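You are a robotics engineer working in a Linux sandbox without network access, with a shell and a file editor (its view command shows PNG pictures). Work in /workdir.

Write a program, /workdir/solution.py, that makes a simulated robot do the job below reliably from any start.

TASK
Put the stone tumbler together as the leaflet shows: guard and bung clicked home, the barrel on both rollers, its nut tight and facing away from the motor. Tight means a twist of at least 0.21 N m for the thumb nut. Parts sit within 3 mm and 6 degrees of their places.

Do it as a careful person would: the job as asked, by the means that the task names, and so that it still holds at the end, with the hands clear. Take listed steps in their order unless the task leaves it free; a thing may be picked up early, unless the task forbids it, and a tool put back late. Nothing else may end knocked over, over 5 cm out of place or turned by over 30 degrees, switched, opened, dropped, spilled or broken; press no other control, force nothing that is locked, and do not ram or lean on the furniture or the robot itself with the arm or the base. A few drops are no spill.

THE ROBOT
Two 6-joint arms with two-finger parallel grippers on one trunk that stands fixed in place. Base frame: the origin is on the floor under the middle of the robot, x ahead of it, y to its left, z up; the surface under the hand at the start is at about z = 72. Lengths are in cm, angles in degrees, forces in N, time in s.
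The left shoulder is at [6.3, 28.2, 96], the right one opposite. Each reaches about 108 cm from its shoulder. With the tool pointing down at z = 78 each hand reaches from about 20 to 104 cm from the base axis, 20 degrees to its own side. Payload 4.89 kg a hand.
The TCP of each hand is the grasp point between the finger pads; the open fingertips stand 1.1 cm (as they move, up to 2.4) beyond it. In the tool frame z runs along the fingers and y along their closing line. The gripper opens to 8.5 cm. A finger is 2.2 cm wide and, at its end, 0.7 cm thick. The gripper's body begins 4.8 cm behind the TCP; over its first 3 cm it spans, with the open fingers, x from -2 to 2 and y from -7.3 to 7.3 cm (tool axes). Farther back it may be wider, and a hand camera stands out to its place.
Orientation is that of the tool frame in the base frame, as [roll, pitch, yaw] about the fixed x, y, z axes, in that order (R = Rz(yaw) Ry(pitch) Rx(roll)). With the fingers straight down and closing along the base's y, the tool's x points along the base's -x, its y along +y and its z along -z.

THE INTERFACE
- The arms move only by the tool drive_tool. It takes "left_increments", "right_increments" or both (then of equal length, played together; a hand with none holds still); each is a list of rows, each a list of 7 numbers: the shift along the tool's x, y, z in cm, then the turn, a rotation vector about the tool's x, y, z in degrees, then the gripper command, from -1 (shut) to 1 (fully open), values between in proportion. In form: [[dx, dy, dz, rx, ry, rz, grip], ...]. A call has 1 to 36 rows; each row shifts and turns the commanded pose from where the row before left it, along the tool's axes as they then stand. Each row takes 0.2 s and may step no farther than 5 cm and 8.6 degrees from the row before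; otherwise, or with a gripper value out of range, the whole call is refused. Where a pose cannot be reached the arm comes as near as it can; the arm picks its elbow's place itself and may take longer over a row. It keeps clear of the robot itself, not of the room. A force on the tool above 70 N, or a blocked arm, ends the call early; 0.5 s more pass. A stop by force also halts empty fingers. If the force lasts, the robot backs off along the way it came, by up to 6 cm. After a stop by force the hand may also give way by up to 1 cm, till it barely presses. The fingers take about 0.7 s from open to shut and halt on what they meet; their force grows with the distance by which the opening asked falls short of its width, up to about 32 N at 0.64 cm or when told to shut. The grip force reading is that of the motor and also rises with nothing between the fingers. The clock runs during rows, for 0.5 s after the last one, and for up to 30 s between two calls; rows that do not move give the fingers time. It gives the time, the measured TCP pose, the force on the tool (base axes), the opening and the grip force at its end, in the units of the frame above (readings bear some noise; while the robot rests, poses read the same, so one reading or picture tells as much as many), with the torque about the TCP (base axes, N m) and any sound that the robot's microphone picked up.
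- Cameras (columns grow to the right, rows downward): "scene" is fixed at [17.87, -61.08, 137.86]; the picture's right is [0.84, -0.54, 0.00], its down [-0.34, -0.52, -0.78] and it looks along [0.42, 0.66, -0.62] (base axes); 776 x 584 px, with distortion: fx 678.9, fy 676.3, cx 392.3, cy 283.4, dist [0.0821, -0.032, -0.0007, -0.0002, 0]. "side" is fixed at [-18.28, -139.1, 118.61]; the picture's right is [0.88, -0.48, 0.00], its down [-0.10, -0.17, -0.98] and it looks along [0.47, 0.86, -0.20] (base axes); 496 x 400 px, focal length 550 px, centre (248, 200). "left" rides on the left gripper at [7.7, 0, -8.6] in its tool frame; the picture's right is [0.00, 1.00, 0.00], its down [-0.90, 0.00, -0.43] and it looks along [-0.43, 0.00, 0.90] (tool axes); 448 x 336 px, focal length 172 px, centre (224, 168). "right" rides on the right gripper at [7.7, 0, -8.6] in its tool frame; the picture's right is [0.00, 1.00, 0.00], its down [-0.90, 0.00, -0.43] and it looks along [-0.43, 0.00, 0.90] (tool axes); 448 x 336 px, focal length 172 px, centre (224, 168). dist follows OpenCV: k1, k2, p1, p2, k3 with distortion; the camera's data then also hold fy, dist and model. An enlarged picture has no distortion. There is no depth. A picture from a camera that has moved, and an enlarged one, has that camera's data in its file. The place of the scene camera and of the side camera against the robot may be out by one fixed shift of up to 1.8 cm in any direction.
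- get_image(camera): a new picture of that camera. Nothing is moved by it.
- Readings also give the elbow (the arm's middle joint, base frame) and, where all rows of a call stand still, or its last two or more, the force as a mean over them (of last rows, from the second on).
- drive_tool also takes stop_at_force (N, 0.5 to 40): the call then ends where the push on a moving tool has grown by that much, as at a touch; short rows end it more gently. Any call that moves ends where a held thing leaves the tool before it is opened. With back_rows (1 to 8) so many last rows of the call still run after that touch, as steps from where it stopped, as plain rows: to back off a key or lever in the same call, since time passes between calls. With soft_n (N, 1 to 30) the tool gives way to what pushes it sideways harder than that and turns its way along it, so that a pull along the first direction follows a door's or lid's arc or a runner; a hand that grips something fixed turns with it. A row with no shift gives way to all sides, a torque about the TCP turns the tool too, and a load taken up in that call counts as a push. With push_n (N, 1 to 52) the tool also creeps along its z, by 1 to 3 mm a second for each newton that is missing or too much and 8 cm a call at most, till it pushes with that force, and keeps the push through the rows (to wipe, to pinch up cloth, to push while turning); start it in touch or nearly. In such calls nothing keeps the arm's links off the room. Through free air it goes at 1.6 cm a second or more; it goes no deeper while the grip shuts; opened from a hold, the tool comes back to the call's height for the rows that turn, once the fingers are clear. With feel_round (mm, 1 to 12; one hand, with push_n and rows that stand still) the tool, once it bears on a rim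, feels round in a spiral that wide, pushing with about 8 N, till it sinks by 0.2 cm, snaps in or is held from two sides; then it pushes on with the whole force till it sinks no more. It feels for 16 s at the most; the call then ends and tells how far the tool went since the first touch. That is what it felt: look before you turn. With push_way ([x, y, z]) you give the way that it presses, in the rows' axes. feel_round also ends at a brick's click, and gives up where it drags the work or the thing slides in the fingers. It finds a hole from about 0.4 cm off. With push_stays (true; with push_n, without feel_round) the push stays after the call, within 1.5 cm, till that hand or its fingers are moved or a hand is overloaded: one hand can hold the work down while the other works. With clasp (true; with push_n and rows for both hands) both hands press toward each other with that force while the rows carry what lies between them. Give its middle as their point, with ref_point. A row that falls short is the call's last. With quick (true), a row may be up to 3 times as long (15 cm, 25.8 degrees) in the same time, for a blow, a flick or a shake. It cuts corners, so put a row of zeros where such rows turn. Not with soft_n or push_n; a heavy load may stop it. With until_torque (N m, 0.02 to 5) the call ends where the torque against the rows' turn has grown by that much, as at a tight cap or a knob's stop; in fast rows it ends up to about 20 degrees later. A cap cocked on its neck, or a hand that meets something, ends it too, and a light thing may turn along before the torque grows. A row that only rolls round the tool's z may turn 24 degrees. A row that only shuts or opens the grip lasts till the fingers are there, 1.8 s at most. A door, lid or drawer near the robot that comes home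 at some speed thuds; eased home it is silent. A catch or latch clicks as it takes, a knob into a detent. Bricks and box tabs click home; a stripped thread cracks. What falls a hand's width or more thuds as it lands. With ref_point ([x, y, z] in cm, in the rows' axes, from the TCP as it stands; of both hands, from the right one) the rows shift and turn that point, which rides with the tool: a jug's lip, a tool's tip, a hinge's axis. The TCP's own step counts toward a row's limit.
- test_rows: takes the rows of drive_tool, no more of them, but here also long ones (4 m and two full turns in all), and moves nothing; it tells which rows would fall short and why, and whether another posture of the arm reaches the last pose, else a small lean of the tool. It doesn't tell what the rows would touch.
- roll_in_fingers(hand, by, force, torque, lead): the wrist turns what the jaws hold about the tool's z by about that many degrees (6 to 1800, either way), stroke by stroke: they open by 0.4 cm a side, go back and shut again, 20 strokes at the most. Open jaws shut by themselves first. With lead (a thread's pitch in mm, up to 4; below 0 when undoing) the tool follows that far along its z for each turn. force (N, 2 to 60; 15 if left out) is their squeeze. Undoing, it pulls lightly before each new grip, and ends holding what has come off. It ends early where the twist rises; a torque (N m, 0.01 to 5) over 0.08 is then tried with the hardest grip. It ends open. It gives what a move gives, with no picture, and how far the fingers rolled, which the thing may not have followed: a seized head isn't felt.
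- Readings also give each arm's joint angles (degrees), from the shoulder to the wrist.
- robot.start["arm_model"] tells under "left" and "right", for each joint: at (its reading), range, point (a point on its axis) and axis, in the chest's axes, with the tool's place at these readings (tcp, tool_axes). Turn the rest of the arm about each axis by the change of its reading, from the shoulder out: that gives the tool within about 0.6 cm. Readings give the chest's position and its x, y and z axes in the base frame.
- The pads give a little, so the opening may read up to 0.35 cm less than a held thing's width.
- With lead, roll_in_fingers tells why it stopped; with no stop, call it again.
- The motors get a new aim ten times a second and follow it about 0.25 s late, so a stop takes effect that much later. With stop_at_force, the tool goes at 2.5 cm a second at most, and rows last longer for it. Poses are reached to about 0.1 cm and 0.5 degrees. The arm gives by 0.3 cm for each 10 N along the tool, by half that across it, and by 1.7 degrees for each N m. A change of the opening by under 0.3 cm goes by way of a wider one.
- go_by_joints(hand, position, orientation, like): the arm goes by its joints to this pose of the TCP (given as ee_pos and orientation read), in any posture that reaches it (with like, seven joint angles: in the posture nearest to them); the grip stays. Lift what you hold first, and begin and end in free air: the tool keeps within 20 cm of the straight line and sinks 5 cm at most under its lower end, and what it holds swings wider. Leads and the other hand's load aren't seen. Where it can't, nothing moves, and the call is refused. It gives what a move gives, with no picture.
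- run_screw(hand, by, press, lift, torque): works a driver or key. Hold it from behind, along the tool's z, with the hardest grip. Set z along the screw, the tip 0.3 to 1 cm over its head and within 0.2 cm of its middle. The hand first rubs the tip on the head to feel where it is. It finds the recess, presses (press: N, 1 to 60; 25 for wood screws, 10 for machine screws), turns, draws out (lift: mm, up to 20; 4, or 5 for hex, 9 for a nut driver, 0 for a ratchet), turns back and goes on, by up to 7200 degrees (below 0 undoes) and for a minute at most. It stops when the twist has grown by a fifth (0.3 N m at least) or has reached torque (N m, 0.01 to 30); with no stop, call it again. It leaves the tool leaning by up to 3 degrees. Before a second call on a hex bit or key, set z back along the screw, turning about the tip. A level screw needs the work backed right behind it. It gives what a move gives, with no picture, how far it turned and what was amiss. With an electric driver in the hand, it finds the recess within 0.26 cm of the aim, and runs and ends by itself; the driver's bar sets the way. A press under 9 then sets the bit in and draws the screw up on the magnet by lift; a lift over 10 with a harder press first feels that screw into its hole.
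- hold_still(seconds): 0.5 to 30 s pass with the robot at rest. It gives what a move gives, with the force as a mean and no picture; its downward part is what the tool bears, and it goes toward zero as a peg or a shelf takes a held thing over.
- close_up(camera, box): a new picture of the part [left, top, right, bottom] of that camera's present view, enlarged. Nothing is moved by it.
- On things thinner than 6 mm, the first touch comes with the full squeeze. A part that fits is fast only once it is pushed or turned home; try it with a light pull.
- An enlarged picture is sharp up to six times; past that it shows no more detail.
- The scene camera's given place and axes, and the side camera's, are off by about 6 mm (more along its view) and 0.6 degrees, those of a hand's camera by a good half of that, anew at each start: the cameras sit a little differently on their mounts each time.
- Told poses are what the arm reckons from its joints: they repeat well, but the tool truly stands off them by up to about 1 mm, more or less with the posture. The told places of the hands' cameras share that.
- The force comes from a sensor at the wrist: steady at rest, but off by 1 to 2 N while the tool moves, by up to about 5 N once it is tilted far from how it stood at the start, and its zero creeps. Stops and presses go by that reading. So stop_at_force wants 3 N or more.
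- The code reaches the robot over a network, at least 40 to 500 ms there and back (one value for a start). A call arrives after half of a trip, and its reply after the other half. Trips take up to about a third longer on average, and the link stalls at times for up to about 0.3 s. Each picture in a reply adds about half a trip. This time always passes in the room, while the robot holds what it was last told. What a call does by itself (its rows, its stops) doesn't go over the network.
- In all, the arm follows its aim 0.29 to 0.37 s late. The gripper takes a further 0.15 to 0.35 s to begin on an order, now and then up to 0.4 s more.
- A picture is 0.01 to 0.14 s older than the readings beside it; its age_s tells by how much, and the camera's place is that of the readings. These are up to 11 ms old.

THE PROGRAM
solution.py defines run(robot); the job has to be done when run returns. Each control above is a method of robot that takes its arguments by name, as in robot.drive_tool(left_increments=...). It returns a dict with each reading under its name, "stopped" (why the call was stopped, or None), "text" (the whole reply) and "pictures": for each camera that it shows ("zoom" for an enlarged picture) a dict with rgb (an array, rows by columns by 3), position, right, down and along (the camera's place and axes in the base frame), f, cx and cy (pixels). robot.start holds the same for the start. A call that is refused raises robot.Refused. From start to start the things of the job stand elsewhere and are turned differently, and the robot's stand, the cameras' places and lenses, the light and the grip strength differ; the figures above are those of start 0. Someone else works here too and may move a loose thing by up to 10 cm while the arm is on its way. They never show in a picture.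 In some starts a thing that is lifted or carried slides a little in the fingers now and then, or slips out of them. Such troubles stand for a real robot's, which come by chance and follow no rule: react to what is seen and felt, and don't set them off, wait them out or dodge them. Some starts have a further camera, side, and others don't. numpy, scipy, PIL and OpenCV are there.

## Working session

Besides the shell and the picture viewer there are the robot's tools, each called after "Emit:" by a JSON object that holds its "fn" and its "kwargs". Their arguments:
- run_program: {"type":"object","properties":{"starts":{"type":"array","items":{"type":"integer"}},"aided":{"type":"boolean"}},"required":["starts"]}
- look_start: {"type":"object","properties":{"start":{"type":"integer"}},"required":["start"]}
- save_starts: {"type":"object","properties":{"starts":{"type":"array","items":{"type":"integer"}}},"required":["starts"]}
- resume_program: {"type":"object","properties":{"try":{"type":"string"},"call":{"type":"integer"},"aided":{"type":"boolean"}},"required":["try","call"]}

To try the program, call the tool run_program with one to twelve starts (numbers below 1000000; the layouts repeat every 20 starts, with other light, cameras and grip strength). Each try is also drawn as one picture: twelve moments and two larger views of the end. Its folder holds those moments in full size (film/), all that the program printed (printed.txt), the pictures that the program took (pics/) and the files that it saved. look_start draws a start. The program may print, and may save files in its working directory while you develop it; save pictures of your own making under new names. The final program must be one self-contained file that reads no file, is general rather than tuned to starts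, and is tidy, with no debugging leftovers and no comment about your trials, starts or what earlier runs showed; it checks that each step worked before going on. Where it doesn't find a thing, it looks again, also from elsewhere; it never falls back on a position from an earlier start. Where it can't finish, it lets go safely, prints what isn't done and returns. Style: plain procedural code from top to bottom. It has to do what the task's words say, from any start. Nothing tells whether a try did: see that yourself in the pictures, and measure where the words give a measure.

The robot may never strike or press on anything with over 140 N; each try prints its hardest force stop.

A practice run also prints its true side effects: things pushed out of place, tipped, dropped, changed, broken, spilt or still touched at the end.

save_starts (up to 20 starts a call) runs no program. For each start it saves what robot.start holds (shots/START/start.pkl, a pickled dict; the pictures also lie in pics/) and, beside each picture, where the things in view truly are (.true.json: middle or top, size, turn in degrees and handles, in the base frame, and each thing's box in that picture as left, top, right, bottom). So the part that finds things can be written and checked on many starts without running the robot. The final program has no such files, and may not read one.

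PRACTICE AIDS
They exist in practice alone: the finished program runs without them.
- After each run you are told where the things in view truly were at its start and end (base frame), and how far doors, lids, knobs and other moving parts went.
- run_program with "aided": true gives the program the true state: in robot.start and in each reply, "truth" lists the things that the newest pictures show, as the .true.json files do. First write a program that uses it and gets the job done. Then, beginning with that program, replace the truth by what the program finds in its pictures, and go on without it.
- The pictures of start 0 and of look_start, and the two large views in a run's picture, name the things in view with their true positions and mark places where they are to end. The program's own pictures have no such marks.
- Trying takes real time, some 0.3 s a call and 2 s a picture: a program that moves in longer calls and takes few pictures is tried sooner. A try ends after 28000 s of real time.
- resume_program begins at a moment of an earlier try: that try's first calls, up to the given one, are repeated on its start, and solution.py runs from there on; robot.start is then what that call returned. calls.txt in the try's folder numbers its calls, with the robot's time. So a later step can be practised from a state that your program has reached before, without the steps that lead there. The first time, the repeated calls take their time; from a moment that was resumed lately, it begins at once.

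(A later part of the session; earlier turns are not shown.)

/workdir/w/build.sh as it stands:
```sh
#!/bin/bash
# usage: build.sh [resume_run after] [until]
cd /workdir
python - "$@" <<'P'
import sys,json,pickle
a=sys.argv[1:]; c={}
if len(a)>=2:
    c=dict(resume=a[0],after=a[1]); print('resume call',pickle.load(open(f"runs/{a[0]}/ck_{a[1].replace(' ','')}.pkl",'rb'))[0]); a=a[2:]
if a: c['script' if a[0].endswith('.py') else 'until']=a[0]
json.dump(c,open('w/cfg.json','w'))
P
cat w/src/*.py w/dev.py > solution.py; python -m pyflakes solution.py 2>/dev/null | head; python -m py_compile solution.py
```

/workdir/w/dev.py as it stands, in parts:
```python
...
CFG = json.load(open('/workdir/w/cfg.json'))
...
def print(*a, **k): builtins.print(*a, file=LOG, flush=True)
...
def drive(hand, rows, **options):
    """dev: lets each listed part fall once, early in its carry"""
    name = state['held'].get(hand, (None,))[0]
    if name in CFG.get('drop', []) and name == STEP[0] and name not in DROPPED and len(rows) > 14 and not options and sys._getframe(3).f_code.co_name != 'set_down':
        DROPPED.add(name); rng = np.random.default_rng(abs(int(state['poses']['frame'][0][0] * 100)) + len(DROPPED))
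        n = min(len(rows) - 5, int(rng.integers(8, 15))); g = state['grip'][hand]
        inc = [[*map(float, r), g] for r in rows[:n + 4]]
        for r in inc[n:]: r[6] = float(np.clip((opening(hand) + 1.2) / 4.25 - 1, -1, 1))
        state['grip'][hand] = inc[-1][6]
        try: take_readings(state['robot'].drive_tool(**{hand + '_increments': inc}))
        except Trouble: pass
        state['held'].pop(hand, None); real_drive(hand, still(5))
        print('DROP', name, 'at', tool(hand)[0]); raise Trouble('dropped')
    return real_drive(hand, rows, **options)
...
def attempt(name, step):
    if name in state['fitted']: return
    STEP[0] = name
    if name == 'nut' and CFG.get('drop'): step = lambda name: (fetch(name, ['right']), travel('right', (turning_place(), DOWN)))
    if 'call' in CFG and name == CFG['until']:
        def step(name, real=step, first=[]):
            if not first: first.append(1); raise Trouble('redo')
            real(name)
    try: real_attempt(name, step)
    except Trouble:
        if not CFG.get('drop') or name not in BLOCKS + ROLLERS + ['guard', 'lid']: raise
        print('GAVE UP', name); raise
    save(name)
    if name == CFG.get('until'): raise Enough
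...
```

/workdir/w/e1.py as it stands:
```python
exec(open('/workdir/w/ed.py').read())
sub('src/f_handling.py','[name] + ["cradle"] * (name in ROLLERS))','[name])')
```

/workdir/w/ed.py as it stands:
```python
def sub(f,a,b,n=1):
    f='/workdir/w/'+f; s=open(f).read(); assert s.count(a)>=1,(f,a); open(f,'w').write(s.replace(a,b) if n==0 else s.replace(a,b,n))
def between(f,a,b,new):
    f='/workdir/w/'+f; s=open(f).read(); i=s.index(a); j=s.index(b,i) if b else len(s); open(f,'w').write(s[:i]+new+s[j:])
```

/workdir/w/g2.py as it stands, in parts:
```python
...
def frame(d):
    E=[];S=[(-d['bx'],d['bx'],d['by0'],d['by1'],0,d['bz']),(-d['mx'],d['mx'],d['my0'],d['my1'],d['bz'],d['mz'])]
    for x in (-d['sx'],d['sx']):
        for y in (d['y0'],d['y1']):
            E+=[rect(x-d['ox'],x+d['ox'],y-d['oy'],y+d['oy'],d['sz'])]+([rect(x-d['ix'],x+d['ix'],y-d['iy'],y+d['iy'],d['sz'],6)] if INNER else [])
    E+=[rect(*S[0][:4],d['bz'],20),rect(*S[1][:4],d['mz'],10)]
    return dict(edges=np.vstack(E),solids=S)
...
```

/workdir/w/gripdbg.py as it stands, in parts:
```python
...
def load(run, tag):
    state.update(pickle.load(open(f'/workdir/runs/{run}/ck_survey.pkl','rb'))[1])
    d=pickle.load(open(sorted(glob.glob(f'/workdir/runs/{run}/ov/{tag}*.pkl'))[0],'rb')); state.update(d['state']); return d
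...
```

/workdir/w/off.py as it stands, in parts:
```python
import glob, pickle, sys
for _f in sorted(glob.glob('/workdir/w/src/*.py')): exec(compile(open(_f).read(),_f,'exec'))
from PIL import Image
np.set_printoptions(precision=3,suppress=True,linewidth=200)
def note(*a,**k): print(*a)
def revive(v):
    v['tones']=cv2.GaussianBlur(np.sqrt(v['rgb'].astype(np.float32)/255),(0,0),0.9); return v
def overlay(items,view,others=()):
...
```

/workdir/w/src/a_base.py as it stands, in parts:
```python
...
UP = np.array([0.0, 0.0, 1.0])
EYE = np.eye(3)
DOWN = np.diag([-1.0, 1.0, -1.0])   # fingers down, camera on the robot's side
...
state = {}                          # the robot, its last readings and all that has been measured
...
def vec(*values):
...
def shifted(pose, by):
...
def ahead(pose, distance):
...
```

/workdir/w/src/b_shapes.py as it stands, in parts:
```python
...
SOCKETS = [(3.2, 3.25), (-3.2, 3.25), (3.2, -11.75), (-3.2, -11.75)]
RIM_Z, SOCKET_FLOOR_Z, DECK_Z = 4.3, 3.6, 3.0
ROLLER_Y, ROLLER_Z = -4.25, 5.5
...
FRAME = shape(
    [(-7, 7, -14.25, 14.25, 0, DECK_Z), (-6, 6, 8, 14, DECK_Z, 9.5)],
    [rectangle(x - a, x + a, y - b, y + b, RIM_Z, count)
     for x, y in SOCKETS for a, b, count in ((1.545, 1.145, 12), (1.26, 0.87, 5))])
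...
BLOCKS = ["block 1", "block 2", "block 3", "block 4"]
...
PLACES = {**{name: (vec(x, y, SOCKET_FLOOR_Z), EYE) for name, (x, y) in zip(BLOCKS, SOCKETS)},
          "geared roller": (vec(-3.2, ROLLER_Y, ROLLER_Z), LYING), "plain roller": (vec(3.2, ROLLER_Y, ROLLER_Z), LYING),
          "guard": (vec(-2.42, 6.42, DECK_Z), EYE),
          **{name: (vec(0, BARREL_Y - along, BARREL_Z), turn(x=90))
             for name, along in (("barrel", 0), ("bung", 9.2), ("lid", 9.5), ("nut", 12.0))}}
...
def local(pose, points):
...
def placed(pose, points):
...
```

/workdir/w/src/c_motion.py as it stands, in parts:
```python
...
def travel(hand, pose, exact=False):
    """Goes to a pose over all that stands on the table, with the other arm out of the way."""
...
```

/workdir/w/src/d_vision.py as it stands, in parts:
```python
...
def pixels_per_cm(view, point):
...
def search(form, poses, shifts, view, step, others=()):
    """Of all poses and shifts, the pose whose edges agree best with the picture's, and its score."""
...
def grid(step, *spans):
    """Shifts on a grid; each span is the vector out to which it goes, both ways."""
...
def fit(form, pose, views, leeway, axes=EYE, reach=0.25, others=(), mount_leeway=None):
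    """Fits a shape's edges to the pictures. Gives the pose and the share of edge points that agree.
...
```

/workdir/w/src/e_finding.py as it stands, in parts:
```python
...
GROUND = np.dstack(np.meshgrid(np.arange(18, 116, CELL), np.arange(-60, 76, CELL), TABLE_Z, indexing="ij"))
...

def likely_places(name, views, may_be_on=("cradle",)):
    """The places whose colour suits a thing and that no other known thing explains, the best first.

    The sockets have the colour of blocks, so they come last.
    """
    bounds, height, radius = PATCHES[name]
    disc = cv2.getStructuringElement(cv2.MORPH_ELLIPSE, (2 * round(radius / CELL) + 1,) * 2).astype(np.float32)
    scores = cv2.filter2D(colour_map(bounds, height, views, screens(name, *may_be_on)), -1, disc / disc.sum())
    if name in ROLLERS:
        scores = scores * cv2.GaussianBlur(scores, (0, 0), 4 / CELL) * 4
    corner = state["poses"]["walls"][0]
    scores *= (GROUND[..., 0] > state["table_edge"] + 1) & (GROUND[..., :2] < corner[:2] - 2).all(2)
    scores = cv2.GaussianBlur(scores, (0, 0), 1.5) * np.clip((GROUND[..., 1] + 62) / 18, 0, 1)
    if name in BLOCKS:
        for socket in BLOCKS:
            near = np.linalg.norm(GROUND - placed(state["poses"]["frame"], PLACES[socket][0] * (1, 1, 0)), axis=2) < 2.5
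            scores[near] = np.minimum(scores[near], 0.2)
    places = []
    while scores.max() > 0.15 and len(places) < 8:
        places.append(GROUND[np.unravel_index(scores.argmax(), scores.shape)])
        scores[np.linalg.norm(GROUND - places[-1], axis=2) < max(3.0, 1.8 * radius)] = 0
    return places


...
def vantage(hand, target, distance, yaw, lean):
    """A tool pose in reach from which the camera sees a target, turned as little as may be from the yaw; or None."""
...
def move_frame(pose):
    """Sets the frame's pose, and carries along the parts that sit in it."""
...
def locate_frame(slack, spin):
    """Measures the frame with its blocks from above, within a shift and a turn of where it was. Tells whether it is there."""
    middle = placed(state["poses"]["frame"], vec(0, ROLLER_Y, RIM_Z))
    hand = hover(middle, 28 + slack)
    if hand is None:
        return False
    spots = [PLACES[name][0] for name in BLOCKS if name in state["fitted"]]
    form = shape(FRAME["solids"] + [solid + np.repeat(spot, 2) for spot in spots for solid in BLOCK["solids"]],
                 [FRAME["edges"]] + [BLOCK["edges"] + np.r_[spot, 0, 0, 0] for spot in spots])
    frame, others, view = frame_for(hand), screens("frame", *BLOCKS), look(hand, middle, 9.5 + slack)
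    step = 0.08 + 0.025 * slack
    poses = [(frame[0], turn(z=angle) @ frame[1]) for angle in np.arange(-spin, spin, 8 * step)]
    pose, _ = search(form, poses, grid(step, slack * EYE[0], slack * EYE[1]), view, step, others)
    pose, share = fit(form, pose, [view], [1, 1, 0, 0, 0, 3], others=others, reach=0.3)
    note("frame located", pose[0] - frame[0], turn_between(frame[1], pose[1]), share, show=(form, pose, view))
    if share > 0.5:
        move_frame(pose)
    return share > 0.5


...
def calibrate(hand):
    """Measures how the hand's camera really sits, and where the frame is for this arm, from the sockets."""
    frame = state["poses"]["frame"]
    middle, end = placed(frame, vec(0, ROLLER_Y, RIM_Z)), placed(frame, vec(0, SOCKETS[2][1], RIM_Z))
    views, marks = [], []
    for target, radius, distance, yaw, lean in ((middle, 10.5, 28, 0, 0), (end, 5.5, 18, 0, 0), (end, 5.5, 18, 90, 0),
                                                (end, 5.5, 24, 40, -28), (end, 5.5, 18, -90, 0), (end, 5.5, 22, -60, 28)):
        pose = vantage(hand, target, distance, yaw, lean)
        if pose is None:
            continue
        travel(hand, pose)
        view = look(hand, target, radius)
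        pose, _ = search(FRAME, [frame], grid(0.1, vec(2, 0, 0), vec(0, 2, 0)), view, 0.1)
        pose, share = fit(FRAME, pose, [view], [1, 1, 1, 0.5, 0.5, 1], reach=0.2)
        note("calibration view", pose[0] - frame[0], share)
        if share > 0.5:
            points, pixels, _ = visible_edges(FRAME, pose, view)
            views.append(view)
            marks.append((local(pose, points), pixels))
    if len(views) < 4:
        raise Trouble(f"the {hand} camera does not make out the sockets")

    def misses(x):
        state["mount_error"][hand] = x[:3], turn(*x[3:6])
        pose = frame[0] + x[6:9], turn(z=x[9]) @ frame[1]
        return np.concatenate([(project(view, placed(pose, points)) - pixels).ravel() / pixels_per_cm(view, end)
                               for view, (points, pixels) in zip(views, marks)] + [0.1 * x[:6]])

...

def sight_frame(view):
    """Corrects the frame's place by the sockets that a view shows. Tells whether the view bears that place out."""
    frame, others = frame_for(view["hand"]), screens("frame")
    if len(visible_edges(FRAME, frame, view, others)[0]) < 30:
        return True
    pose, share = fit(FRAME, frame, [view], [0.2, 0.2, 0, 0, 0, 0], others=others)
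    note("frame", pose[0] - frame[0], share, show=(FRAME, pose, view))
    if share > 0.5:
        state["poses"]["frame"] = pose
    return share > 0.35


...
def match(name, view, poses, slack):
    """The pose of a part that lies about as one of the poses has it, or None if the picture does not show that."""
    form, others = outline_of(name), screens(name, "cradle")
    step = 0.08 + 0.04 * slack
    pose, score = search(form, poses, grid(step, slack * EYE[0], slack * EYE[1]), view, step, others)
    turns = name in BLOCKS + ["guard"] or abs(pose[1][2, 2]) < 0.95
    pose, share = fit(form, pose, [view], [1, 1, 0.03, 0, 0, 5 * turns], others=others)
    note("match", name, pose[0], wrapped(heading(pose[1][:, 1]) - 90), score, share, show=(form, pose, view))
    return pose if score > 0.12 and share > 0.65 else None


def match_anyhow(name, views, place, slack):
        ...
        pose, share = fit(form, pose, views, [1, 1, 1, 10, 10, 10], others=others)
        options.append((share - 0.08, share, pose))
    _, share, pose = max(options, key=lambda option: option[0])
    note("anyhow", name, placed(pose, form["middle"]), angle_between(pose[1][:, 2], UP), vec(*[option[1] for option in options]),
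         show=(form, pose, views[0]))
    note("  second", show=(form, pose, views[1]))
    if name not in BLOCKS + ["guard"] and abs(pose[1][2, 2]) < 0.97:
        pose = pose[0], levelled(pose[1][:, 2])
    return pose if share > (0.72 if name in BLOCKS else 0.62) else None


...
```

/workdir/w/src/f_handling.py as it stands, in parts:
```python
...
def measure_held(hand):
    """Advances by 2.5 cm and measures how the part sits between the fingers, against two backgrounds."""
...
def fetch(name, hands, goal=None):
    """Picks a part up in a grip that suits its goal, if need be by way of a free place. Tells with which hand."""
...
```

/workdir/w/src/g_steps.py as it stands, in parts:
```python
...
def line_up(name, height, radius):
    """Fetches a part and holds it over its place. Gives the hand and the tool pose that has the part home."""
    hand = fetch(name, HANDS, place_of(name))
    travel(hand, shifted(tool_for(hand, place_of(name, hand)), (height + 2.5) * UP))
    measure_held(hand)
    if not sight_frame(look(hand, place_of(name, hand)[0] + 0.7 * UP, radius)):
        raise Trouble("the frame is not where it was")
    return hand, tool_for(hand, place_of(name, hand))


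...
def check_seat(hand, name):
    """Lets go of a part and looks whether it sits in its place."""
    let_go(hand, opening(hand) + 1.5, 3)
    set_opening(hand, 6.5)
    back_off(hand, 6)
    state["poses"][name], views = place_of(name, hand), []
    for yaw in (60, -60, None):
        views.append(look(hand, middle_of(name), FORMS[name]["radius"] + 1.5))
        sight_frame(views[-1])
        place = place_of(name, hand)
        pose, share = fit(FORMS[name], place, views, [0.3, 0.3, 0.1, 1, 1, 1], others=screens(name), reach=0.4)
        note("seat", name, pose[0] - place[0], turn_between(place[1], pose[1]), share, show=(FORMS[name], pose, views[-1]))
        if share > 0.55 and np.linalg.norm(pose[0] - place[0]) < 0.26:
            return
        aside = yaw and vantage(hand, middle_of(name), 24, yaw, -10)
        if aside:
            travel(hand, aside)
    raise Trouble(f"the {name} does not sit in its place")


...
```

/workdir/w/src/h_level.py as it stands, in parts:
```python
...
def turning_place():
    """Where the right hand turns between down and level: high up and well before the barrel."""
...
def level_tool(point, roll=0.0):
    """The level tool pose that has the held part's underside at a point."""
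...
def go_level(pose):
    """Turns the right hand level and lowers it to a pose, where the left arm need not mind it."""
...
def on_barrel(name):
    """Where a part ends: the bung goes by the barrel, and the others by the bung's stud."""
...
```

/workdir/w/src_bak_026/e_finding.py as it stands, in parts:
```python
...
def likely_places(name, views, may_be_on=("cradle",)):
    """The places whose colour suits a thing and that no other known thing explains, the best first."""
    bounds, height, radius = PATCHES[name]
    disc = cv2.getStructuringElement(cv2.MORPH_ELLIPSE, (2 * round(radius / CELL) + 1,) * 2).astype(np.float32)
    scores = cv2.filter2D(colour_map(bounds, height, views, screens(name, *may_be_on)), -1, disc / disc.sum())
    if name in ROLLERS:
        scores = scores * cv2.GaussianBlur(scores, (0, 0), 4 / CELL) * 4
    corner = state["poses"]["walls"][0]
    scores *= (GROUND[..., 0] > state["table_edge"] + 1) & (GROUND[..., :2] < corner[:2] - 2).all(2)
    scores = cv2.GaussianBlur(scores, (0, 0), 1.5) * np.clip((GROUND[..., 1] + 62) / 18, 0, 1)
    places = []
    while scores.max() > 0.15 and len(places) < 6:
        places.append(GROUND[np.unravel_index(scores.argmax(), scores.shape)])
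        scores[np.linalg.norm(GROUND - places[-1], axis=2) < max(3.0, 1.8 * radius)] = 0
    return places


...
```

```bash
cd /workdir; cat > /tmp/e.py <<'P'
exec(open('/workdir/w/ed.py').read())
sub('src/e_finding.py','''    pose, share = fit(FRAME, frame, [view], [0.2, 0.2, 0, 0, 0, 0], others=others)
''','''    starts = frame, search(FRAME, [frame], grid(0.05, 0.4 * EYE[0], 0.4 * EYE[1]), view, 0.05, others)[0]
    near, far = (fit(FRAME, start, [view], [0.2, 0.2, 0, 0, 0, 0], others=others) for start in starts)
    pose, share = far if far[1] > near[1] + 0.08 else near
''')
sub('src/e_finding.py','''    pose, share = fit(form, pose, [view], [1, 1, 0, 0, 0, 3], others=others, reach=0.3)
''','''    pose, share = fit(form, pose, [view], [1, 1, slack > 2, 0, 0, 3], others=others, reach=0.3)
''')
sub('src/e_finding.py','''    if share > 0.5:
        move_frame(pose)
    return share > 0.5
''','''    if share > 0.45:
        move_frame((vec(*pose[0][:2], frame[0][2]), pose[1]))
    return share > 0.45
''')
between('src/e_finding.py','    middle, end = placed(frame, vec(0, ROLLER_Y','        pose = vantage(hand, target, distance, yaw, lean)','''    far, middle, near = (placed(frame, vec(0, y, RIM_Z)) for y in (SOCKETS[0][1], ROLLER_Y, SOCKETS[2][1]))
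    views, marks = [], []
    for target, radius, distance, yaw, lean in ((middle, 10.5, 28, 0, 0), (far, 5.5, 19, 0, 0), (near, 5.5, 18, 0, 0),
                                                (near, 5.5, 18, 90, 0), (near, 5.5, 24, 40, -28),
                                                (near, 5.5, 18, -90, 0), (near, 5.5, 22, -60, 28)):
''')
sub('src/e_finding.py','pixels_per_cm(view, end)','pixels_per_cm(view, near)')
sub('src/e_finding.py','''        pose, _ = search(FRAME, [frame], grid(0.1, vec(2, 0, 0), vec(0, 2, 0)), view, 0.1)
''','''        heights = [shifted(frame, shift) for shift in grid(0.3, 1.5 * UP)]
        pose, _ = search(FRAME, heights, grid(0.1, vec(2, 0, 0), vec(0, 2, 0)), view, 0.1)
''')
sub('src/e_finding.py','return pose if score > 0.12 and share > 0.65 else None','return pose if score > 0.12 and share > 0.55 else None')
sub('src/e_finding.py','''    return pose if share > (0.72 if name in BLOCKS else 0.62) else None
''','''    return pose if share > (0.72 if name in BLOCKS and by_socket(placed(pose, form["middle"]), 1.5) else 0.58) else None
''')
sub('src/e_finding.py','''        for socket in BLOCKS:
            near = np.linalg.norm(GROUND - placed(state["poses"]["frame"], PLACES[socket][0] * (1, 1, 0)), axis=2) < 2.5
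            scores[near] = np.minimum(scores[near], 0.2)
''','''        scores = np.where(by_socket(GROUND, 2.5), np.minimum(scores, 0.2), scores)
''')
sub('src/e_finding.py','''def likely_places(''','''def by_socket(points, within):
    """Which of the points lie over or by a socket. The sockets look much like blocks."""
    return np.linalg.norm(local(state["poses"]["frame"], points)[..., None, :2] - SOCKETS, axis=-1).min(-1) < within


def likely_places(''')
sub('src/e_finding.py','''no other known thing explains, the best first.

    The sockets have the colour of blocks, so they come last.
    """''','''no other known thing explains, the best first."""''')
P
python /tmp/e.py; cat > /tmp/f.py <<'P'
exec(open('/workdir/w/off.py').read())
def note(*a,**k): global S; S=a[2]
n=0; bad=0
for f in sorted(glob.glob('/workdir/runs/026_start5[2-9]/ov/*.pkl')):
    d=pickle.load(open(f,'rb'))
    if d['items'][0]!='frame': continue
    v=revive(d['view']); o=[]
    for sh in ((0,0),(.25,0),(-.25,0),(0,.25),(0,-.25)):
        state.update(d['state']); state['poses']=dict(state['poses']); state['table']={v['hand']:d['pose'][0][2]}
        state['poses']['frame']=shifted(d['pose'],vec(*sh,0)); sight_frame(v); o.append((*(state['poses']['frame'][0]-d['pose'][0])[:2],S))
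    o=np.array(o); n+=1
    if abs(o[:,:2]).max()>.08: bad+=1; print(f[18:],d['items'][-1],o.round(2).tolist())
print(n,bad)
P
python /tmp/f.py 2>&1 | cut -c1-200
```

```text
start52/ov/116_17.pkl 0.90 [[0.0, 0.0, 0.9], [0.0, 0.0, 0.9], [0.0, -0.05, 0.89], [0.0, 0.0, 0.9], [0.0, -0.27, 0.92]]
start52/ov/153_23.pkl 0.91 [[-0.0, 0.0, 0.93], [-0.0, 0.0, 0.93], [-0.0, 0.0, 0.93], [-0.0, 0.29, 0.94], [-0.0, -0.27, 0.87]]
start52/ov/188_29.pkl 0.98 [[-0.0, -0.0, 0.98], [-0.0, -0.0, 0.98], [-0.0, -0.0, 0.98], [-0.0, -0.0, 0.98], [0.0, -0.28, 0.94]]
start52/ov/224_35.pkl 0.94 [[0.0, -0.0, 0.94], [0.27, 0.0, 0.9], [-0.27, -0.0, 0.94], [0.0, -0.0, 0.94], [0.0, -0.0, 0.94]]
start52/ov/258_41.pkl 0.93 [[-0.0, 0.0, 0.93], [-0.0, 0.0, 0.93], [-0.0, 0.0, 0.93], [0.0, 0.26, 0.85], [-0.0, 0.0, 0.93]]
start52/ov/280_46.pkl 0.98 [[-0.0, -0.0, 0.98], [0.0, -0.0, 0.98], [-0.0, -0.0, 0.98], [-0.0, 0.27, 0.95], [0.0, -0.26, 0.92]]
start52/ov/292_47.pkl 0.93 [[0.0, -0.0, 0.94], [0.0, -0.0, 0.94], [0.0, -0.0, 0.94], [-0.0, 0.25, 0.89], [0.0, -0.0, 0.94]]
start52/ov/314_52.pkl 0.92 [[0.0, 0.0, 0.94], [0.0, 0.01, 0.92], [0.0, 0.0, 0.94], [0.0, 0.0, 0.94], [0.01, -0.26, 0.89]]
start52/ov/332_53.pkl 1.00 [[-0.0, 0.0, 1.0], [0.27, 0.0, 0.8], [-0.0, 0.0, 1.0], [-0.0, 0.0, 1.0], [0.0, -0.27, 0.96]]
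start52/ov/380_59.pkl 0.78 [[-0.0, -0.01, 0.79], [-0.01, 0.07, 0.77], [-0.02, 0.08, 0.75], [-0.02, 0.12, 0.77], [0.05, -0.26, 0.76]]
start52/ov/393_62.pkl 0.91 [[0.01, -0.04, 0.91], [-0.02, 0.12, 0.91], [-0.02, 0.12, 0.91], [-0.03, 0.17, 0.92], [0.04, -0.21, 0.9]]
start52/ov/649_76.pkl 0.93 [[0.0, -0.02, 0.9], [-0.04, 0.19, 0.95], [-0.03, 0.17, 0.93], [-0.03, 0.17, 0.93], [0.03, -0.19, 0.92]]
start53/ov/146_22.pkl 0.98 [[0.0, -0.0, 0.98], [0.0, -0.0, 0.98], [0.0, -0.0, 0.98], [0.0, 0.28, 0.96], [0.0, -0.0, 0.98]]
start53/ov/183_28.pkl 0.98 [[-0.0, 0.0, 0.98], [-0.0, 0.0, 0.98], [-0.0, 0.0, 0.98], [0.0, 0.24, 0.98], [-0.0, 0.0, 0.98]]
start53/ov/205_33.pkl 1.00 [[-0.0, -0.0, 1.0], [-0.0, -0.0, 1.0], [-0.29, 0.0, 0.98], [-0.0, -0.0, 1.0], [-0.0, -0.0, 1.0]]
start53/ov/219_34.pkl 0.98 [[0.0, 0.0, 0.98], [0.27, -0.0, 0.98], [-0.27, -0.0, 0.9], [0.0, 0.0, 0.98], [0.0, 0.0, 0.98]]
start53/ov/272_45.pkl 0.93 [[0.0, -0.0, 0.93], [0.0, -0.0, 0.93], [0.0, -0.0, 0.94], [-0.0, 0.28, 0.87], [0.0, -0.0, 0.93]]
start53/ov/306_51.pkl 0.95 [[-0.0, 0.0, 0.95], [0.0, 0.23, 0.89], [0.0, 0.08, 0.84], [0.0, 0.23, 0.89], [0.0, -0.23, 0.95]]
start53/ov/324_52.pkl 0.97 [[-0.0, -0.0, 0.97], [-0.0, 0.24, 0.85], [-0.0, -0.0, 0.97], [-0.0, 0.24, 0.85], [-0.0, -0.24, 0.95]]
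start53/ov/368_58.pkl 0.80 [[-0.01, 0.05, 0.78], [-0.03, 0.18, 0.85], [-0.01, 0.05, 0.78], [-0.03, 0.18, 0.84], [0.03, -0.19, 0.77]]
start53/ov/381_61.pkl 0.91 [[0.0, -0.01, 0.91], [0.01, -0.08, 0.91], [-0.01, 0.07, 0.9], [-0.03, 0.19, 0.93], [0.03, -0.15, 0.89]]
start53/ov/641_75.pkl 0.89 [[0.0, -0.01, 0.88], [-0.02, 0.13, 0.9], [-0.02, 0.13, 0.9], [-0.02, 0.14, 0.88], [0.03, -0.19, 0.81]]
start53/ov/650_77.pkl 0.86 [[0.0, -0.02, 0.82], [-0.03, 0.16, 0.84], [-0.03, 0.16, 0.84], [-0.02, 0.14, 0.84], [0.03, -0.18, 0.84]]
start53/ov/659_79.pkl 0.81 [[0.0, -0.01, 0.77], [-0.03, 0.18, 0.8], [-0.02, 0.09, 0.83], [-0.03, 0.17, 0.8], [0.03, -0.18, 0.82]]
start53/ov/668_81.pkl 0.85 [[-0.0, 0.0, 0.86], [-0.02, 0.1, 0.84], [-0.02, 0.08, 0.85], [-0.03, 0.16, 0.83], [0.04, -0.23, 0.84]]
start54/ov/099_15.pkl 0.75 [[0.28, -0.0, 0.99], [0.28, -0.0, 0.99], [-0.01, -0.0, 0.75], [0.28, -0.0, 0.99], [0.28, -0.0, 0.99]]
start54/ov/114_16.pkl 0.67 [[0.24, 0.0, 0.93], [0.24, 0.0, 0.93], [-0.02, 0.0, 0.6], [0.24, 0.0, 0.93], [0.24, 0.0, 0.93]]
start54/ov/136_21.pkl 0.75 [[0.25, -0.0, 1.0], [0.25, -0.0, 1.0], [-0.01, 0.0, 0.75], [0.25, -0.0, 1.0], [0.25, -0.0, 1.0]]
start54/ov/151_22.pkl 0.56 [[0.24, 0.0, 0.81], [0.24, 0.0, 0.81], [-0.04, -0.0, 0.65], [0.24, 0.0, 0.81], [0.24, 0.0, 0.81]]
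start54/ov/188_28.pkl 0.98 [[0.0, -0.0, 0.98], [0.0, -0.0, 0.98], [0.0, -0.0, 0.98], [-0.0, 0.29, 0.92], [0.01, -0.27, 0.94]]
start54/ov/224_34.pkl 1.00 [[0.0, 0.0, 1.0], [0.0, 0.0, 1.0], [0.0, 0.0, 1.0], [0.0, 0.27, 0.94], [0.0, 0.0, 1.0]]
start54/ov/246_39.pkl 0.80 [[0.0, -0.0, 0.79], [0.0, -0.0, 0.8], [0.0, -0.0, 0.79], [0.0, 0.19, 0.73], [0.0, -0.28, 0.72]]
start54/ov/258_40.pkl 0.80 [[-0.0, 0.0, 0.81], [-0.0, 0.0, 0.81], [-0.0, 0.0, 0.81], [-0.0, 0.27, 0.79], [-0.0, -0.28, 0.74]]
start54/ov/280_45.pkl 0.83 [[0.0, -0.0, 0.84], [0.28, 0.0, 0.82], [-0.0, -0.0, 0.83], [0.0, -0.0, 0.84], [0.0, -0.28, 0.76]]
start54/ov/292_46.pkl 0.91 [[-0.0, 0.0, 0.91], [-0.0, 0.0, 0.91], [-0.0, 0.0, 0.91], [-0.0, 0.0, 0.91], [0.0, -0.27, 0.86]]
start54/ov/314_51.pkl 0.81 [[0.0, 0.0, 0.8], [0.0, 0.0, 0.8], [0.0, 0.0, 0.8], [0.0, 0.28, 0.74], [0.0, -0.27, 0.75]]
start54/ov/329_52.pkl 0.75 [[-0.0, 0.0, 0.76], [0.26, 0.01, 0.72], [-0.27, 0.0, 0.71], [-0.0, 0.0, 0.76], [-0.0, 0.0, 0.76]]
start54/ov/376_58.pkl 0.80 [[0.0, -0.0, 0.8], [0.01, -0.06, 0.78], [-0.01, 0.08, 0.82], [-0.02, 0.14, 0.81], [0.04, -0.25, 0.8]]
start54/ov/389_61.pkl 0.86 [[-0.0, 0.02, 0.87], [-0.0, 0.02, 0.87], [-0.0, 0.01, 0.86], [-0.01, 0.08, 0.88], [0.04, -0.27, 0.9]]
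start54/ov/811_75.pkl 0.65 [[0.0, 0.0, 0.66], [-0.0, 0.02, 0.67], [-0.01, 0.04, 0.62], [-0.01, 0.08, 0.66], [0.04, -0.26, 0.69]]
start54/ov/820_77.pkl 0.76 [[0.0, -0.03, 0.79], [-0.01, 0.04, 0.76], [-0.05, 0.28, 0.8], [-0.04, 0.25, 0.76], [0.04, -0.29, 0.72]]
start54/ov/829_79.pkl 0.74 [[0.0, -0.01, 0.76], [-0.02, 0.09, 0.81], [-0.05, 0.31, 0.7], [-0.03, 0.16, 0.7], [0.04, -0.29, 0.7]]
start54/ov/838_81.pkl 0.82 [[0.0, -0.0, 0.78], [-0.06, 0.33, 0.77], [-0.03, 0.18, 0.74], [-0.02, 0.11, 0.78], [0.05, -0.28, 0.74]]
start55/ov/112_16.pkl 0.90 [[0.0, -0.0, 0.88], [0.0, -0.0, 0.88], [0.0, -0.0, 0.88], [0.0, 0.28, 0.96], [0.0, -0.0, 0.88]]
start55/ov/185_28.pkl 0.96 [[0.0, -0.0, 0.96], [0.0, -0.0, 0.96], [0.0, -0.0, 0.96], [0.0, 0.27, 0.98], [-0.0, -0.29, 0.9]]
start55/ov/208_33.pkl 1.00 [[-0.0, -0.0, 1.0], [-0.0, -0.0, 1.0], [-0.3, 0.0, 1.0], [-0.0, -0.0, 1.0], [-0.0, -0.0, 1.0]]
start55/ov/223_34.pkl 1.00 [[0.0, 0.0, 1.0], [0.29, -0.0, 0.93], [0.0, 0.0, 1.0], [0.0, 0.0, 1.0], [0.0, 0.0, 1.0]]
start55/ov/280_45.pkl 0.93 [[0.0, 0.0, 0.92], [0.0, 0.0, 0.92], [-0.0, 0.0, 0.92], [0.0, 0.0, 0.92], [-0.0, -0.25, 0.91]]
start55/ov/292_46.pkl 0.90 [[-0.0, -0.0, 0.91], [-0.0, -0.0, 0.91], [-0.0, -0.0, 0.91], [0.0, 0.27, 0.83], [-0.0, -0.28, 0.85]]
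start55/ov/314_51.pkl 1.00 [[-0.0, -0.0, 1.0], [-0.0, -0.0, 1.0], [-0.0, -0.0, 1.0], [-0.0, -0.0, 1.0], [-0.01, -0.27, 1.0]]
start55/ov/332_52.pkl 1.00 [[-0.0, 0.0, 1.0], [-0.0, 0.0, 1.0], [-0.0, 0.0, 1.0], [0.0, 0.3, 0.94], [-0.0, -0.28, 0.96]]
start55/ov/380_58.pkl 0.70 [[-0.02, 0.09, 0.77], [-0.03, 0.1, 0.78], [-0.03, 0.11, 0.78], [-0.03, 0.13, 0.82], [0.04, -0.22, 0.63]]
start55/ov/393_61.pkl 0.79 [[-0.01, 0.03, 0.8], [0.04, -0.17, 0.82], [-0.0, 0.01, 0.81], [-0.02, 0.1, 0.79], [0.05, -0.21, 0.8]]
start55/ov/653_75.pkl 0.84 [[-0.0, 0.01, 0.83], [-0.0, 0.03, 0.83], [-0.01, 0.03, 0.83], [-0.0, 0.02, 0.83], [0.04, -0.2, 0.77]]
start56/ov/152_23.pkl 1.00 [[-0.0, -0.0, 1.0], [-0.0, -0.0, 1.0], [-0.0, -0.0, 1.0], [0.0, 0.28, 0.93], [-0.0, -0.0, 1.0]]
start56/ov/188_29.pkl 1.00 [[-0.0, -0.0, 1.0], [-0.0, -0.0, 1.0], [-0.0, -0.0, 1.0], [0.0, 0.26, 0.98], [-0.0, -0.0, 1.0]]
start56/ov/227_35.pkl 1.00 [[-0.0, -0.0, 1.0], [-0.0, -0.0, 1.0], [-0.0, -0.0, 1.0], [0.0, 0.27, 0.96], [-0.0, -0.0, 1.0]]
start56/ov/250_40.pkl 0.73 [[0.0, 0.01, 0.75], [0.28, 0.01, 0.7], [-0.0, 0.01, 0.75], [-0.01, 0.25, 0.72], [0.0, 0.01, 0.75]]
start56/ov/262_41.pkl 0.83 [[-0.0, -0.0, 0.82], [-0.0, -0.0, 0.82], [-0.0, -0.0, 0.83], [0.0, 0.26, 0.78], [-0.0, -0.0, 0.82]]
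start56/ov/284_46.pkl 0.94 [[0.0, -0.0, 0.94], [0.0, -0.0, 0.95], [-0.27, -0.0, 0.74], [0.0, -0.0, 0.94], [0.0, -0.0, 0.94]]
start56/ov/296_47.pkl 0.88 [[0.0, -0.0, 0.88], [0.0, -0.0, 0.88], [0.0, -0.0, 0.88], [-0.0, 0.26, 0.82], [0.0, -0.0, 0.88]]
start56/ov/318_52.pkl 0.89 [[0.0, 0.0, 0.89], [0.0, 0.0, 0.89], [0.0, 0.0, 0.89], [0.0, 0.0, 0.89], [-0.0, -0.29, 0.92]]
start56/ov/336_53.pkl 1.00 [[-0.0, -0.0, 1.0], [-0.0, -0.0, 1.0], [-0.0, -0.0, 1.0], [-0.0, -0.0, 1.0], [-0.0, -0.29, 0.94]]
start56/ov/383_59.pkl 0.75 [[-0.0, 0.0, 0.76], [-0.01, 0.14, 0.76], [-0.01, 0.15, 0.77], [-0.01, 0.16, 0.78], [0.02, -0.21, 0.73]]
start56/ov/396_62.pkl 0.78 [[0.0, -0.02, 0.78], [-0.01, 0.11, 0.79], [0.0, -0.02, 0.78], [-0.02, 0.19, 0.81], [0.02, -0.18, 0.85]]
start56/ov/728_81.pkl 0.73 [[0.01, 0.0, 0.71], [-0.01, 0.15, 0.78], [-0.03, 0.09, 0.71], [-0.01, 0.15, 0.77], [0.03, -0.2, 0.74]]
start57/ov/115_17.pkl 0.87 [[0.0, -0.0, 0.87], [0.0, -0.0, 0.87], [0.0, -0.0, 0.87], [0.0, 0.29, 0.81], [0.0, -0.28, 0.83]]
start57/ov/185_29.pkl 1.00 [[0.0, 0.0, 1.0], [0.0, 0.0, 1.0], [0.0, 0.0, 1.0], [0.0, 0.0, 1.0], [-0.0, -0.3, 0.93]]
start57/ov/207_34.pkl 0.97 [[0.0, -0.0, 0.97], [0.0, -0.0, 0.97], [0.0, -0.0, 0.97], [-0.0, 0.29, 0.9], [0.0, -0.0, 0.97]]
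start57/ov/221_35.pkl 1.00 [[0.0, 0.0, 1.0], [0.0, 0.0, 1.0], [0.0, 0.0, 1.0], [0.0, 0.3, 0.94], [0.0, 0.0, 1.0]]
start57/ov/255_41.pkl 0.90 [[-0.0, 0.0, 0.91], [-0.0, 0.0, 0.91], [-0.0, 0.0, 0.91], [0.0, 0.26, 0.83], [-0.0, 0.0, 0.91]]
start57/ov/277_46.pkl 0.88 [[0.0, -0.0, 0.9], [0.0, -0.0, 0.88], [-0.0, -0.0, 0.9], [0.0, 0.27, 0.82], [-0.0, -0.28, 0.82]]
start57/ov/311_52.pkl 0.91 [[0.0, 0.0, 0.91], [0.0, 0.0, 0.89], [0.0, 0.0, 0.91], [0.0, 0.0, 0.91], [-0.0, -0.3, 0.95]]
start57/ov/330_53.pkl 0.98 [[0.0, -0.0, 0.98], [0.31, -0.0, 0.81], [0.0, -0.0, 0.98], [0.0, -0.0, 0.98], [0.0, -0.29, 0.91]]
start57/ov/377_59.pkl 0.47 [[-0.01, 0.06, 0.5], [0.0, -0.19, 0.59], [-0.08, 0.09, 0.52], [-0.02, 0.17, 0.57], [0.0, -0.21, 0.61]]
start57/ov/390_62.pkl 0.85 [[0.0, -0.0, 0.86], [0.01, -0.07, 0.86], [0.01, -0.07, 0.86], [-0.02, 0.23, 0.89], [0.01, -0.15, 0.87]]
start57/ov/651_76.pkl 0.50 [[0.0, 0.04, 0.59], [0.03, 0.03, 0.59], [-0.05, 0.12, 0.67], [-0.01, 0.18, 0.61], [0.0, -0.25, 0.49]]
start58/ov/184_28.pkl 0.92 [[-0.0, 0.0, 0.92], [-0.0, 0.0, 0.92], [-0.0, 0.0, 0.92], [0.0, 0.27, 0.92], [-0.0, 0.0, 0.92]]
start58/ov/220_34.pkl 0.98 [[-0.0, -0.0, 0.98], [-0.0, -0.0, 0.98], [-0.0, -0.0, 0.98], [0.0, 0.28, 0.96], [-0.0, -0.0, 0.98]]
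start58/ov/252_40.pkl 0.92 [[-0.0, -0.0, 0.92], [0.27, 0.0, 0.86], [-0.0, -0.0, 0.92], [0.0, 0.25, 0.85], [-0.0, -0.0, 0.92]]
start58/ov/286_46.pkl 0.93 [[-0.0, -0.0, 0.93], [-0.0, -0.0, 0.93], [-0.0, -0.0, 0.93], [-0.0, 0.25, 0.86], [0.0, -0.29, 0.89]]
start58/ov/308_51.pkl 0.99 [[0.0, -0.0, 0.99], [0.0, -0.0, 0.99], [0.0, -0.0, 0.99], [0.0, -0.0, 0.99], [0.0, -0.27, 0.98]]
start58/ov/326_52.pkl 1.00 [[-0.0, 0.0, 1.0], [-0.0, 0.0, 1.0], [-0.0, 0.0, 1.0], [-0.0, 0.27, 0.96], [0.0, -0.27, 0.94]]
start58/ov/372_58.pkl 0.73 [[-0.0, 0.02, 0.75], [0.07, -0.26, 0.75], [-0.0, 0.02, 0.75], [-0.02, 0.08, 0.76], [0.06, -0.25, 0.7]]
start58/ov/385_61.pkl 0.88 [[-0.01, 0.04, 0.9], [-0.01, 0.04, 0.9], [-0.01, 0.04, 0.9], [-0.02, 0.09, 0.91], [0.06, -0.23, 0.88]]
start58/ov/644_75.pkl 0.73 [[0.0, -0.0, 0.73], [-0.02, 0.07, 0.78], [-0.01, 0.04, 0.78], [-0.02, 0.08, 0.79], [0.06, -0.24, 0.76]]
start58/ov/653_77.pkl 0.70 [[0.01, -0.03, 0.71], [-0.05, 0.2, 0.66], [-0.0, 0.01, 0.71], [-0.02, 0.09, 0.74], [0.05, -0.23, 0.65]]
start58/ov/662_79.pkl 0.82 [[-0.0, 0.0, 0.8], [-0.02, 0.1, 0.82], [-0.02, 0.07, 0.82], [-0.03, 0.13, 0.8], [0.06, -0.23, 0.77]]
start58/ov/671_81.pkl 0.79 [[-0.0, 0.01, 0.79], [-0.1, 0.4, 0.73], [-0.02, 0.09, 0.82], [-0.02, 0.08, 0.86], [0.06, -0.25, 0.73]]
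start59/ov/118_17.pkl 1.00 [[-0.0, 0.0, 1.0], [-0.0, 0.0, 1.0], [-0.0, 0.0, 1.0], [0.0, 0.28, 0.96], [-0.0, 0.0, 1.0]]
start59/ov/191_29.pkl 0.93 [[-0.0, -0.0, 0.93], [-0.0, -0.0, 0.93], [-0.0, -0.0, 0.93], [0.0, 0.27, 0.9], [-0.0, -0.0, 0.93]]
start59/ov/227_35.pkl 0.92 [[-0.0, -0.0, 0.92], [-0.0, -0.0, 0.92], [-0.0, -0.0, 0.92], [0.01, 0.28, 0.98], [-0.0, -0.0, 0.92]]
start59/ov/261_41.pkl 0.94 [[0.0, 0.0, 0.94], [0.0, 0.0, 0.94], [0.0, 0.0, 0.94], [-0.0, 0.26, 0.89], [0.0, 0.0, 0.94]]
start59/ov/283_46.pkl 0.94 [[0.0, -0.0, 0.96], [0.0, -0.0, 0.96], [-0.0, -0.0, 0.97], [0.0, 0.27, 0.9], [0.0, -0.0, 0.96]]
start59/ov/295_47.pkl 0.96 [[0.0, -0.0, 0.96], [0.0, -0.0, 0.96], [0.0, -0.0, 0.96], [-0.0, 0.26, 0.91], [0.0, -0.26, 0.9]]
start59/ov/314_52.pkl 0.92 [[0.0, 0.0, 0.89], [0.0, 0.0, 0.91], [0.0, 0.0, 0.89], [-0.0, 0.3, 0.89], [0.0, -0.27, 0.91]]
start59/ov/332_53.pkl 0.94 [[-0.0, -0.0, 0.94], [-0.0, -0.0, 0.94], [-0.0, -0.0, 0.94], [-0.0, -0.0, 0.94], [-0.0, -0.26, 0.96]]
start59/ov/410_64.pkl 0.75 [[0.0, -0.01, 0.76], [-0.03, 0.15, 0.79], [-0.02, 0.11, 0.77], [-0.03, 0.17, 0.81], [0.04, -0.23, 0.75]]
start59/ov/423_67.pkl 0.87 [[0.01, -0.03, 0.9], [0.01, -0.06, 0.91], [0.0, -0.0, 0.88], [-0.04, 0.21, 0.92], [0.03, -0.17, 0.91]]
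start59/ov/694_81.pkl 0.86 [[0.0, -0.0, 0.86], [0.0, -0.02, 0.86], [-0.04, 0.19, 0.87], [-0.04, 0.21, 0.85], [0.03, -0.16, 0.85]]
145 100
```

```bash
cd /workdir; cat > /tmp/e.py <<'P'
exec(open('/workdir/w/ed.py').read())
sub('src/e_finding.py','def sight_frame(view):','def sight_frame(view, slack):')
sub('src/e_finding.py','grid(0.05, 0.4 * EYE[0], 0.4 * EYE[1])','grid(0.05, slack * EYE[0], slack * EYE[1])')
sub('src/g_steps.py','0.7 * UP, radius)):','0.7 * UP, radius), 0.4):')
sub('src/g_steps.py','sight_frame(views[-1])','sight_frame(views[-1], 0.4)')
sub('src/h_level.py','sight_frame(view)','sight_frame(view, 0)')
P
python /tmp/e.py; for f in runs/019_*/log.txt runs/02[68]_*/log.txt runs/03[01]_*/log.txt; do echo "$(grep -m1 'gripped' $f | awk '{print $(NF-1)}' ) $(echo $f | cut -c6-16) $(grep ' twist ' $f | grep -v drive_tool | awk '{printf "%s ", $3}' | tail -c 70)"; done | sort -n | awk 'NF>2 || $1<25' | head -24
```

```text
2.40 019_start41 the 
2.40 019_start44 
2.40 019_start45 
2.40 019_start46 
2.40 019_start49 
2.40 019_start50 
 019_start40 
 019_start42 
 019_start43 
 019_start47 
 019_start48 
 019_start51 
20.50 026_start55 0.23 0.25 0.21 0.30 
20.90 026_start56 0.00 0.21 0.28 0.20 0.18 0.20 0.19 0.14 0.11 0.08 0.00 0.11 0.29 0.28 
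20.90 031_start70 
24.10 026_start51 
25.10 026_start54 0.01 0.03 0.03 0.03 0.05 0.08 0.10 0.08 0.09 0.17 0.18 0.18 0.22 0.35 
28.50 026_start53 0.25 0.25 0.35 
29.30 026_start49 0.28 0.32 
33.70 026_start59 0.08 0.11 0.13 0.15 0.12 0.19 0.21 0.26 0.29 0.34 
34.30 026_start57 0.11 0.15 0.17 0.25 0.39 
36.30 026_start48 0.11 0.13 0.07 0.14 0.12 0.22 0.19 0.24 0.38 
37.00 026_start52 0.09 0.13 0.11 0.17 0.21 0.26 0.25 0.41 
39.90 026_start58 0.13 0.10 0.15 0.22 0.24 0.30 
```

```bash
cd /workdir; cat > /tmp/e.py <<'P'
exec(open('/workdir/w/ed.py').read())
sub('dev.py','''and sys._getframe(3).f_code.co_name != 'set_down':
''','''and sys._getframe(3).f_code.co_name != 'set_down' and (name not in CFG.get('late', []) or state['level']):
''')
sub('dev.py','''n = min(len(rows) - 5, int(rng.integers(8, 15)))''','''n = min(len(rows) - 5, int(rng.integers(4, 15)))''')
sub('dev.py','''step = lambda name: (fetch(name, ['right']), travel('right', (turning_place(), DOWN)))''','''step = lambda name: (fetch(name, ['right']), go_level(ahead(shifted(level_tool(on_barrel(name)[0]), 0.3 * UP), -11)), measure_held('right'))''')
P
python /tmp/e.py; w/build.sh; echo '{"drop":["block 4","plain roller","guard","barrel","bung","lid","nut"],"late":["bung","nut"]}' > w/cfg.json
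```

```text
(no output)
```

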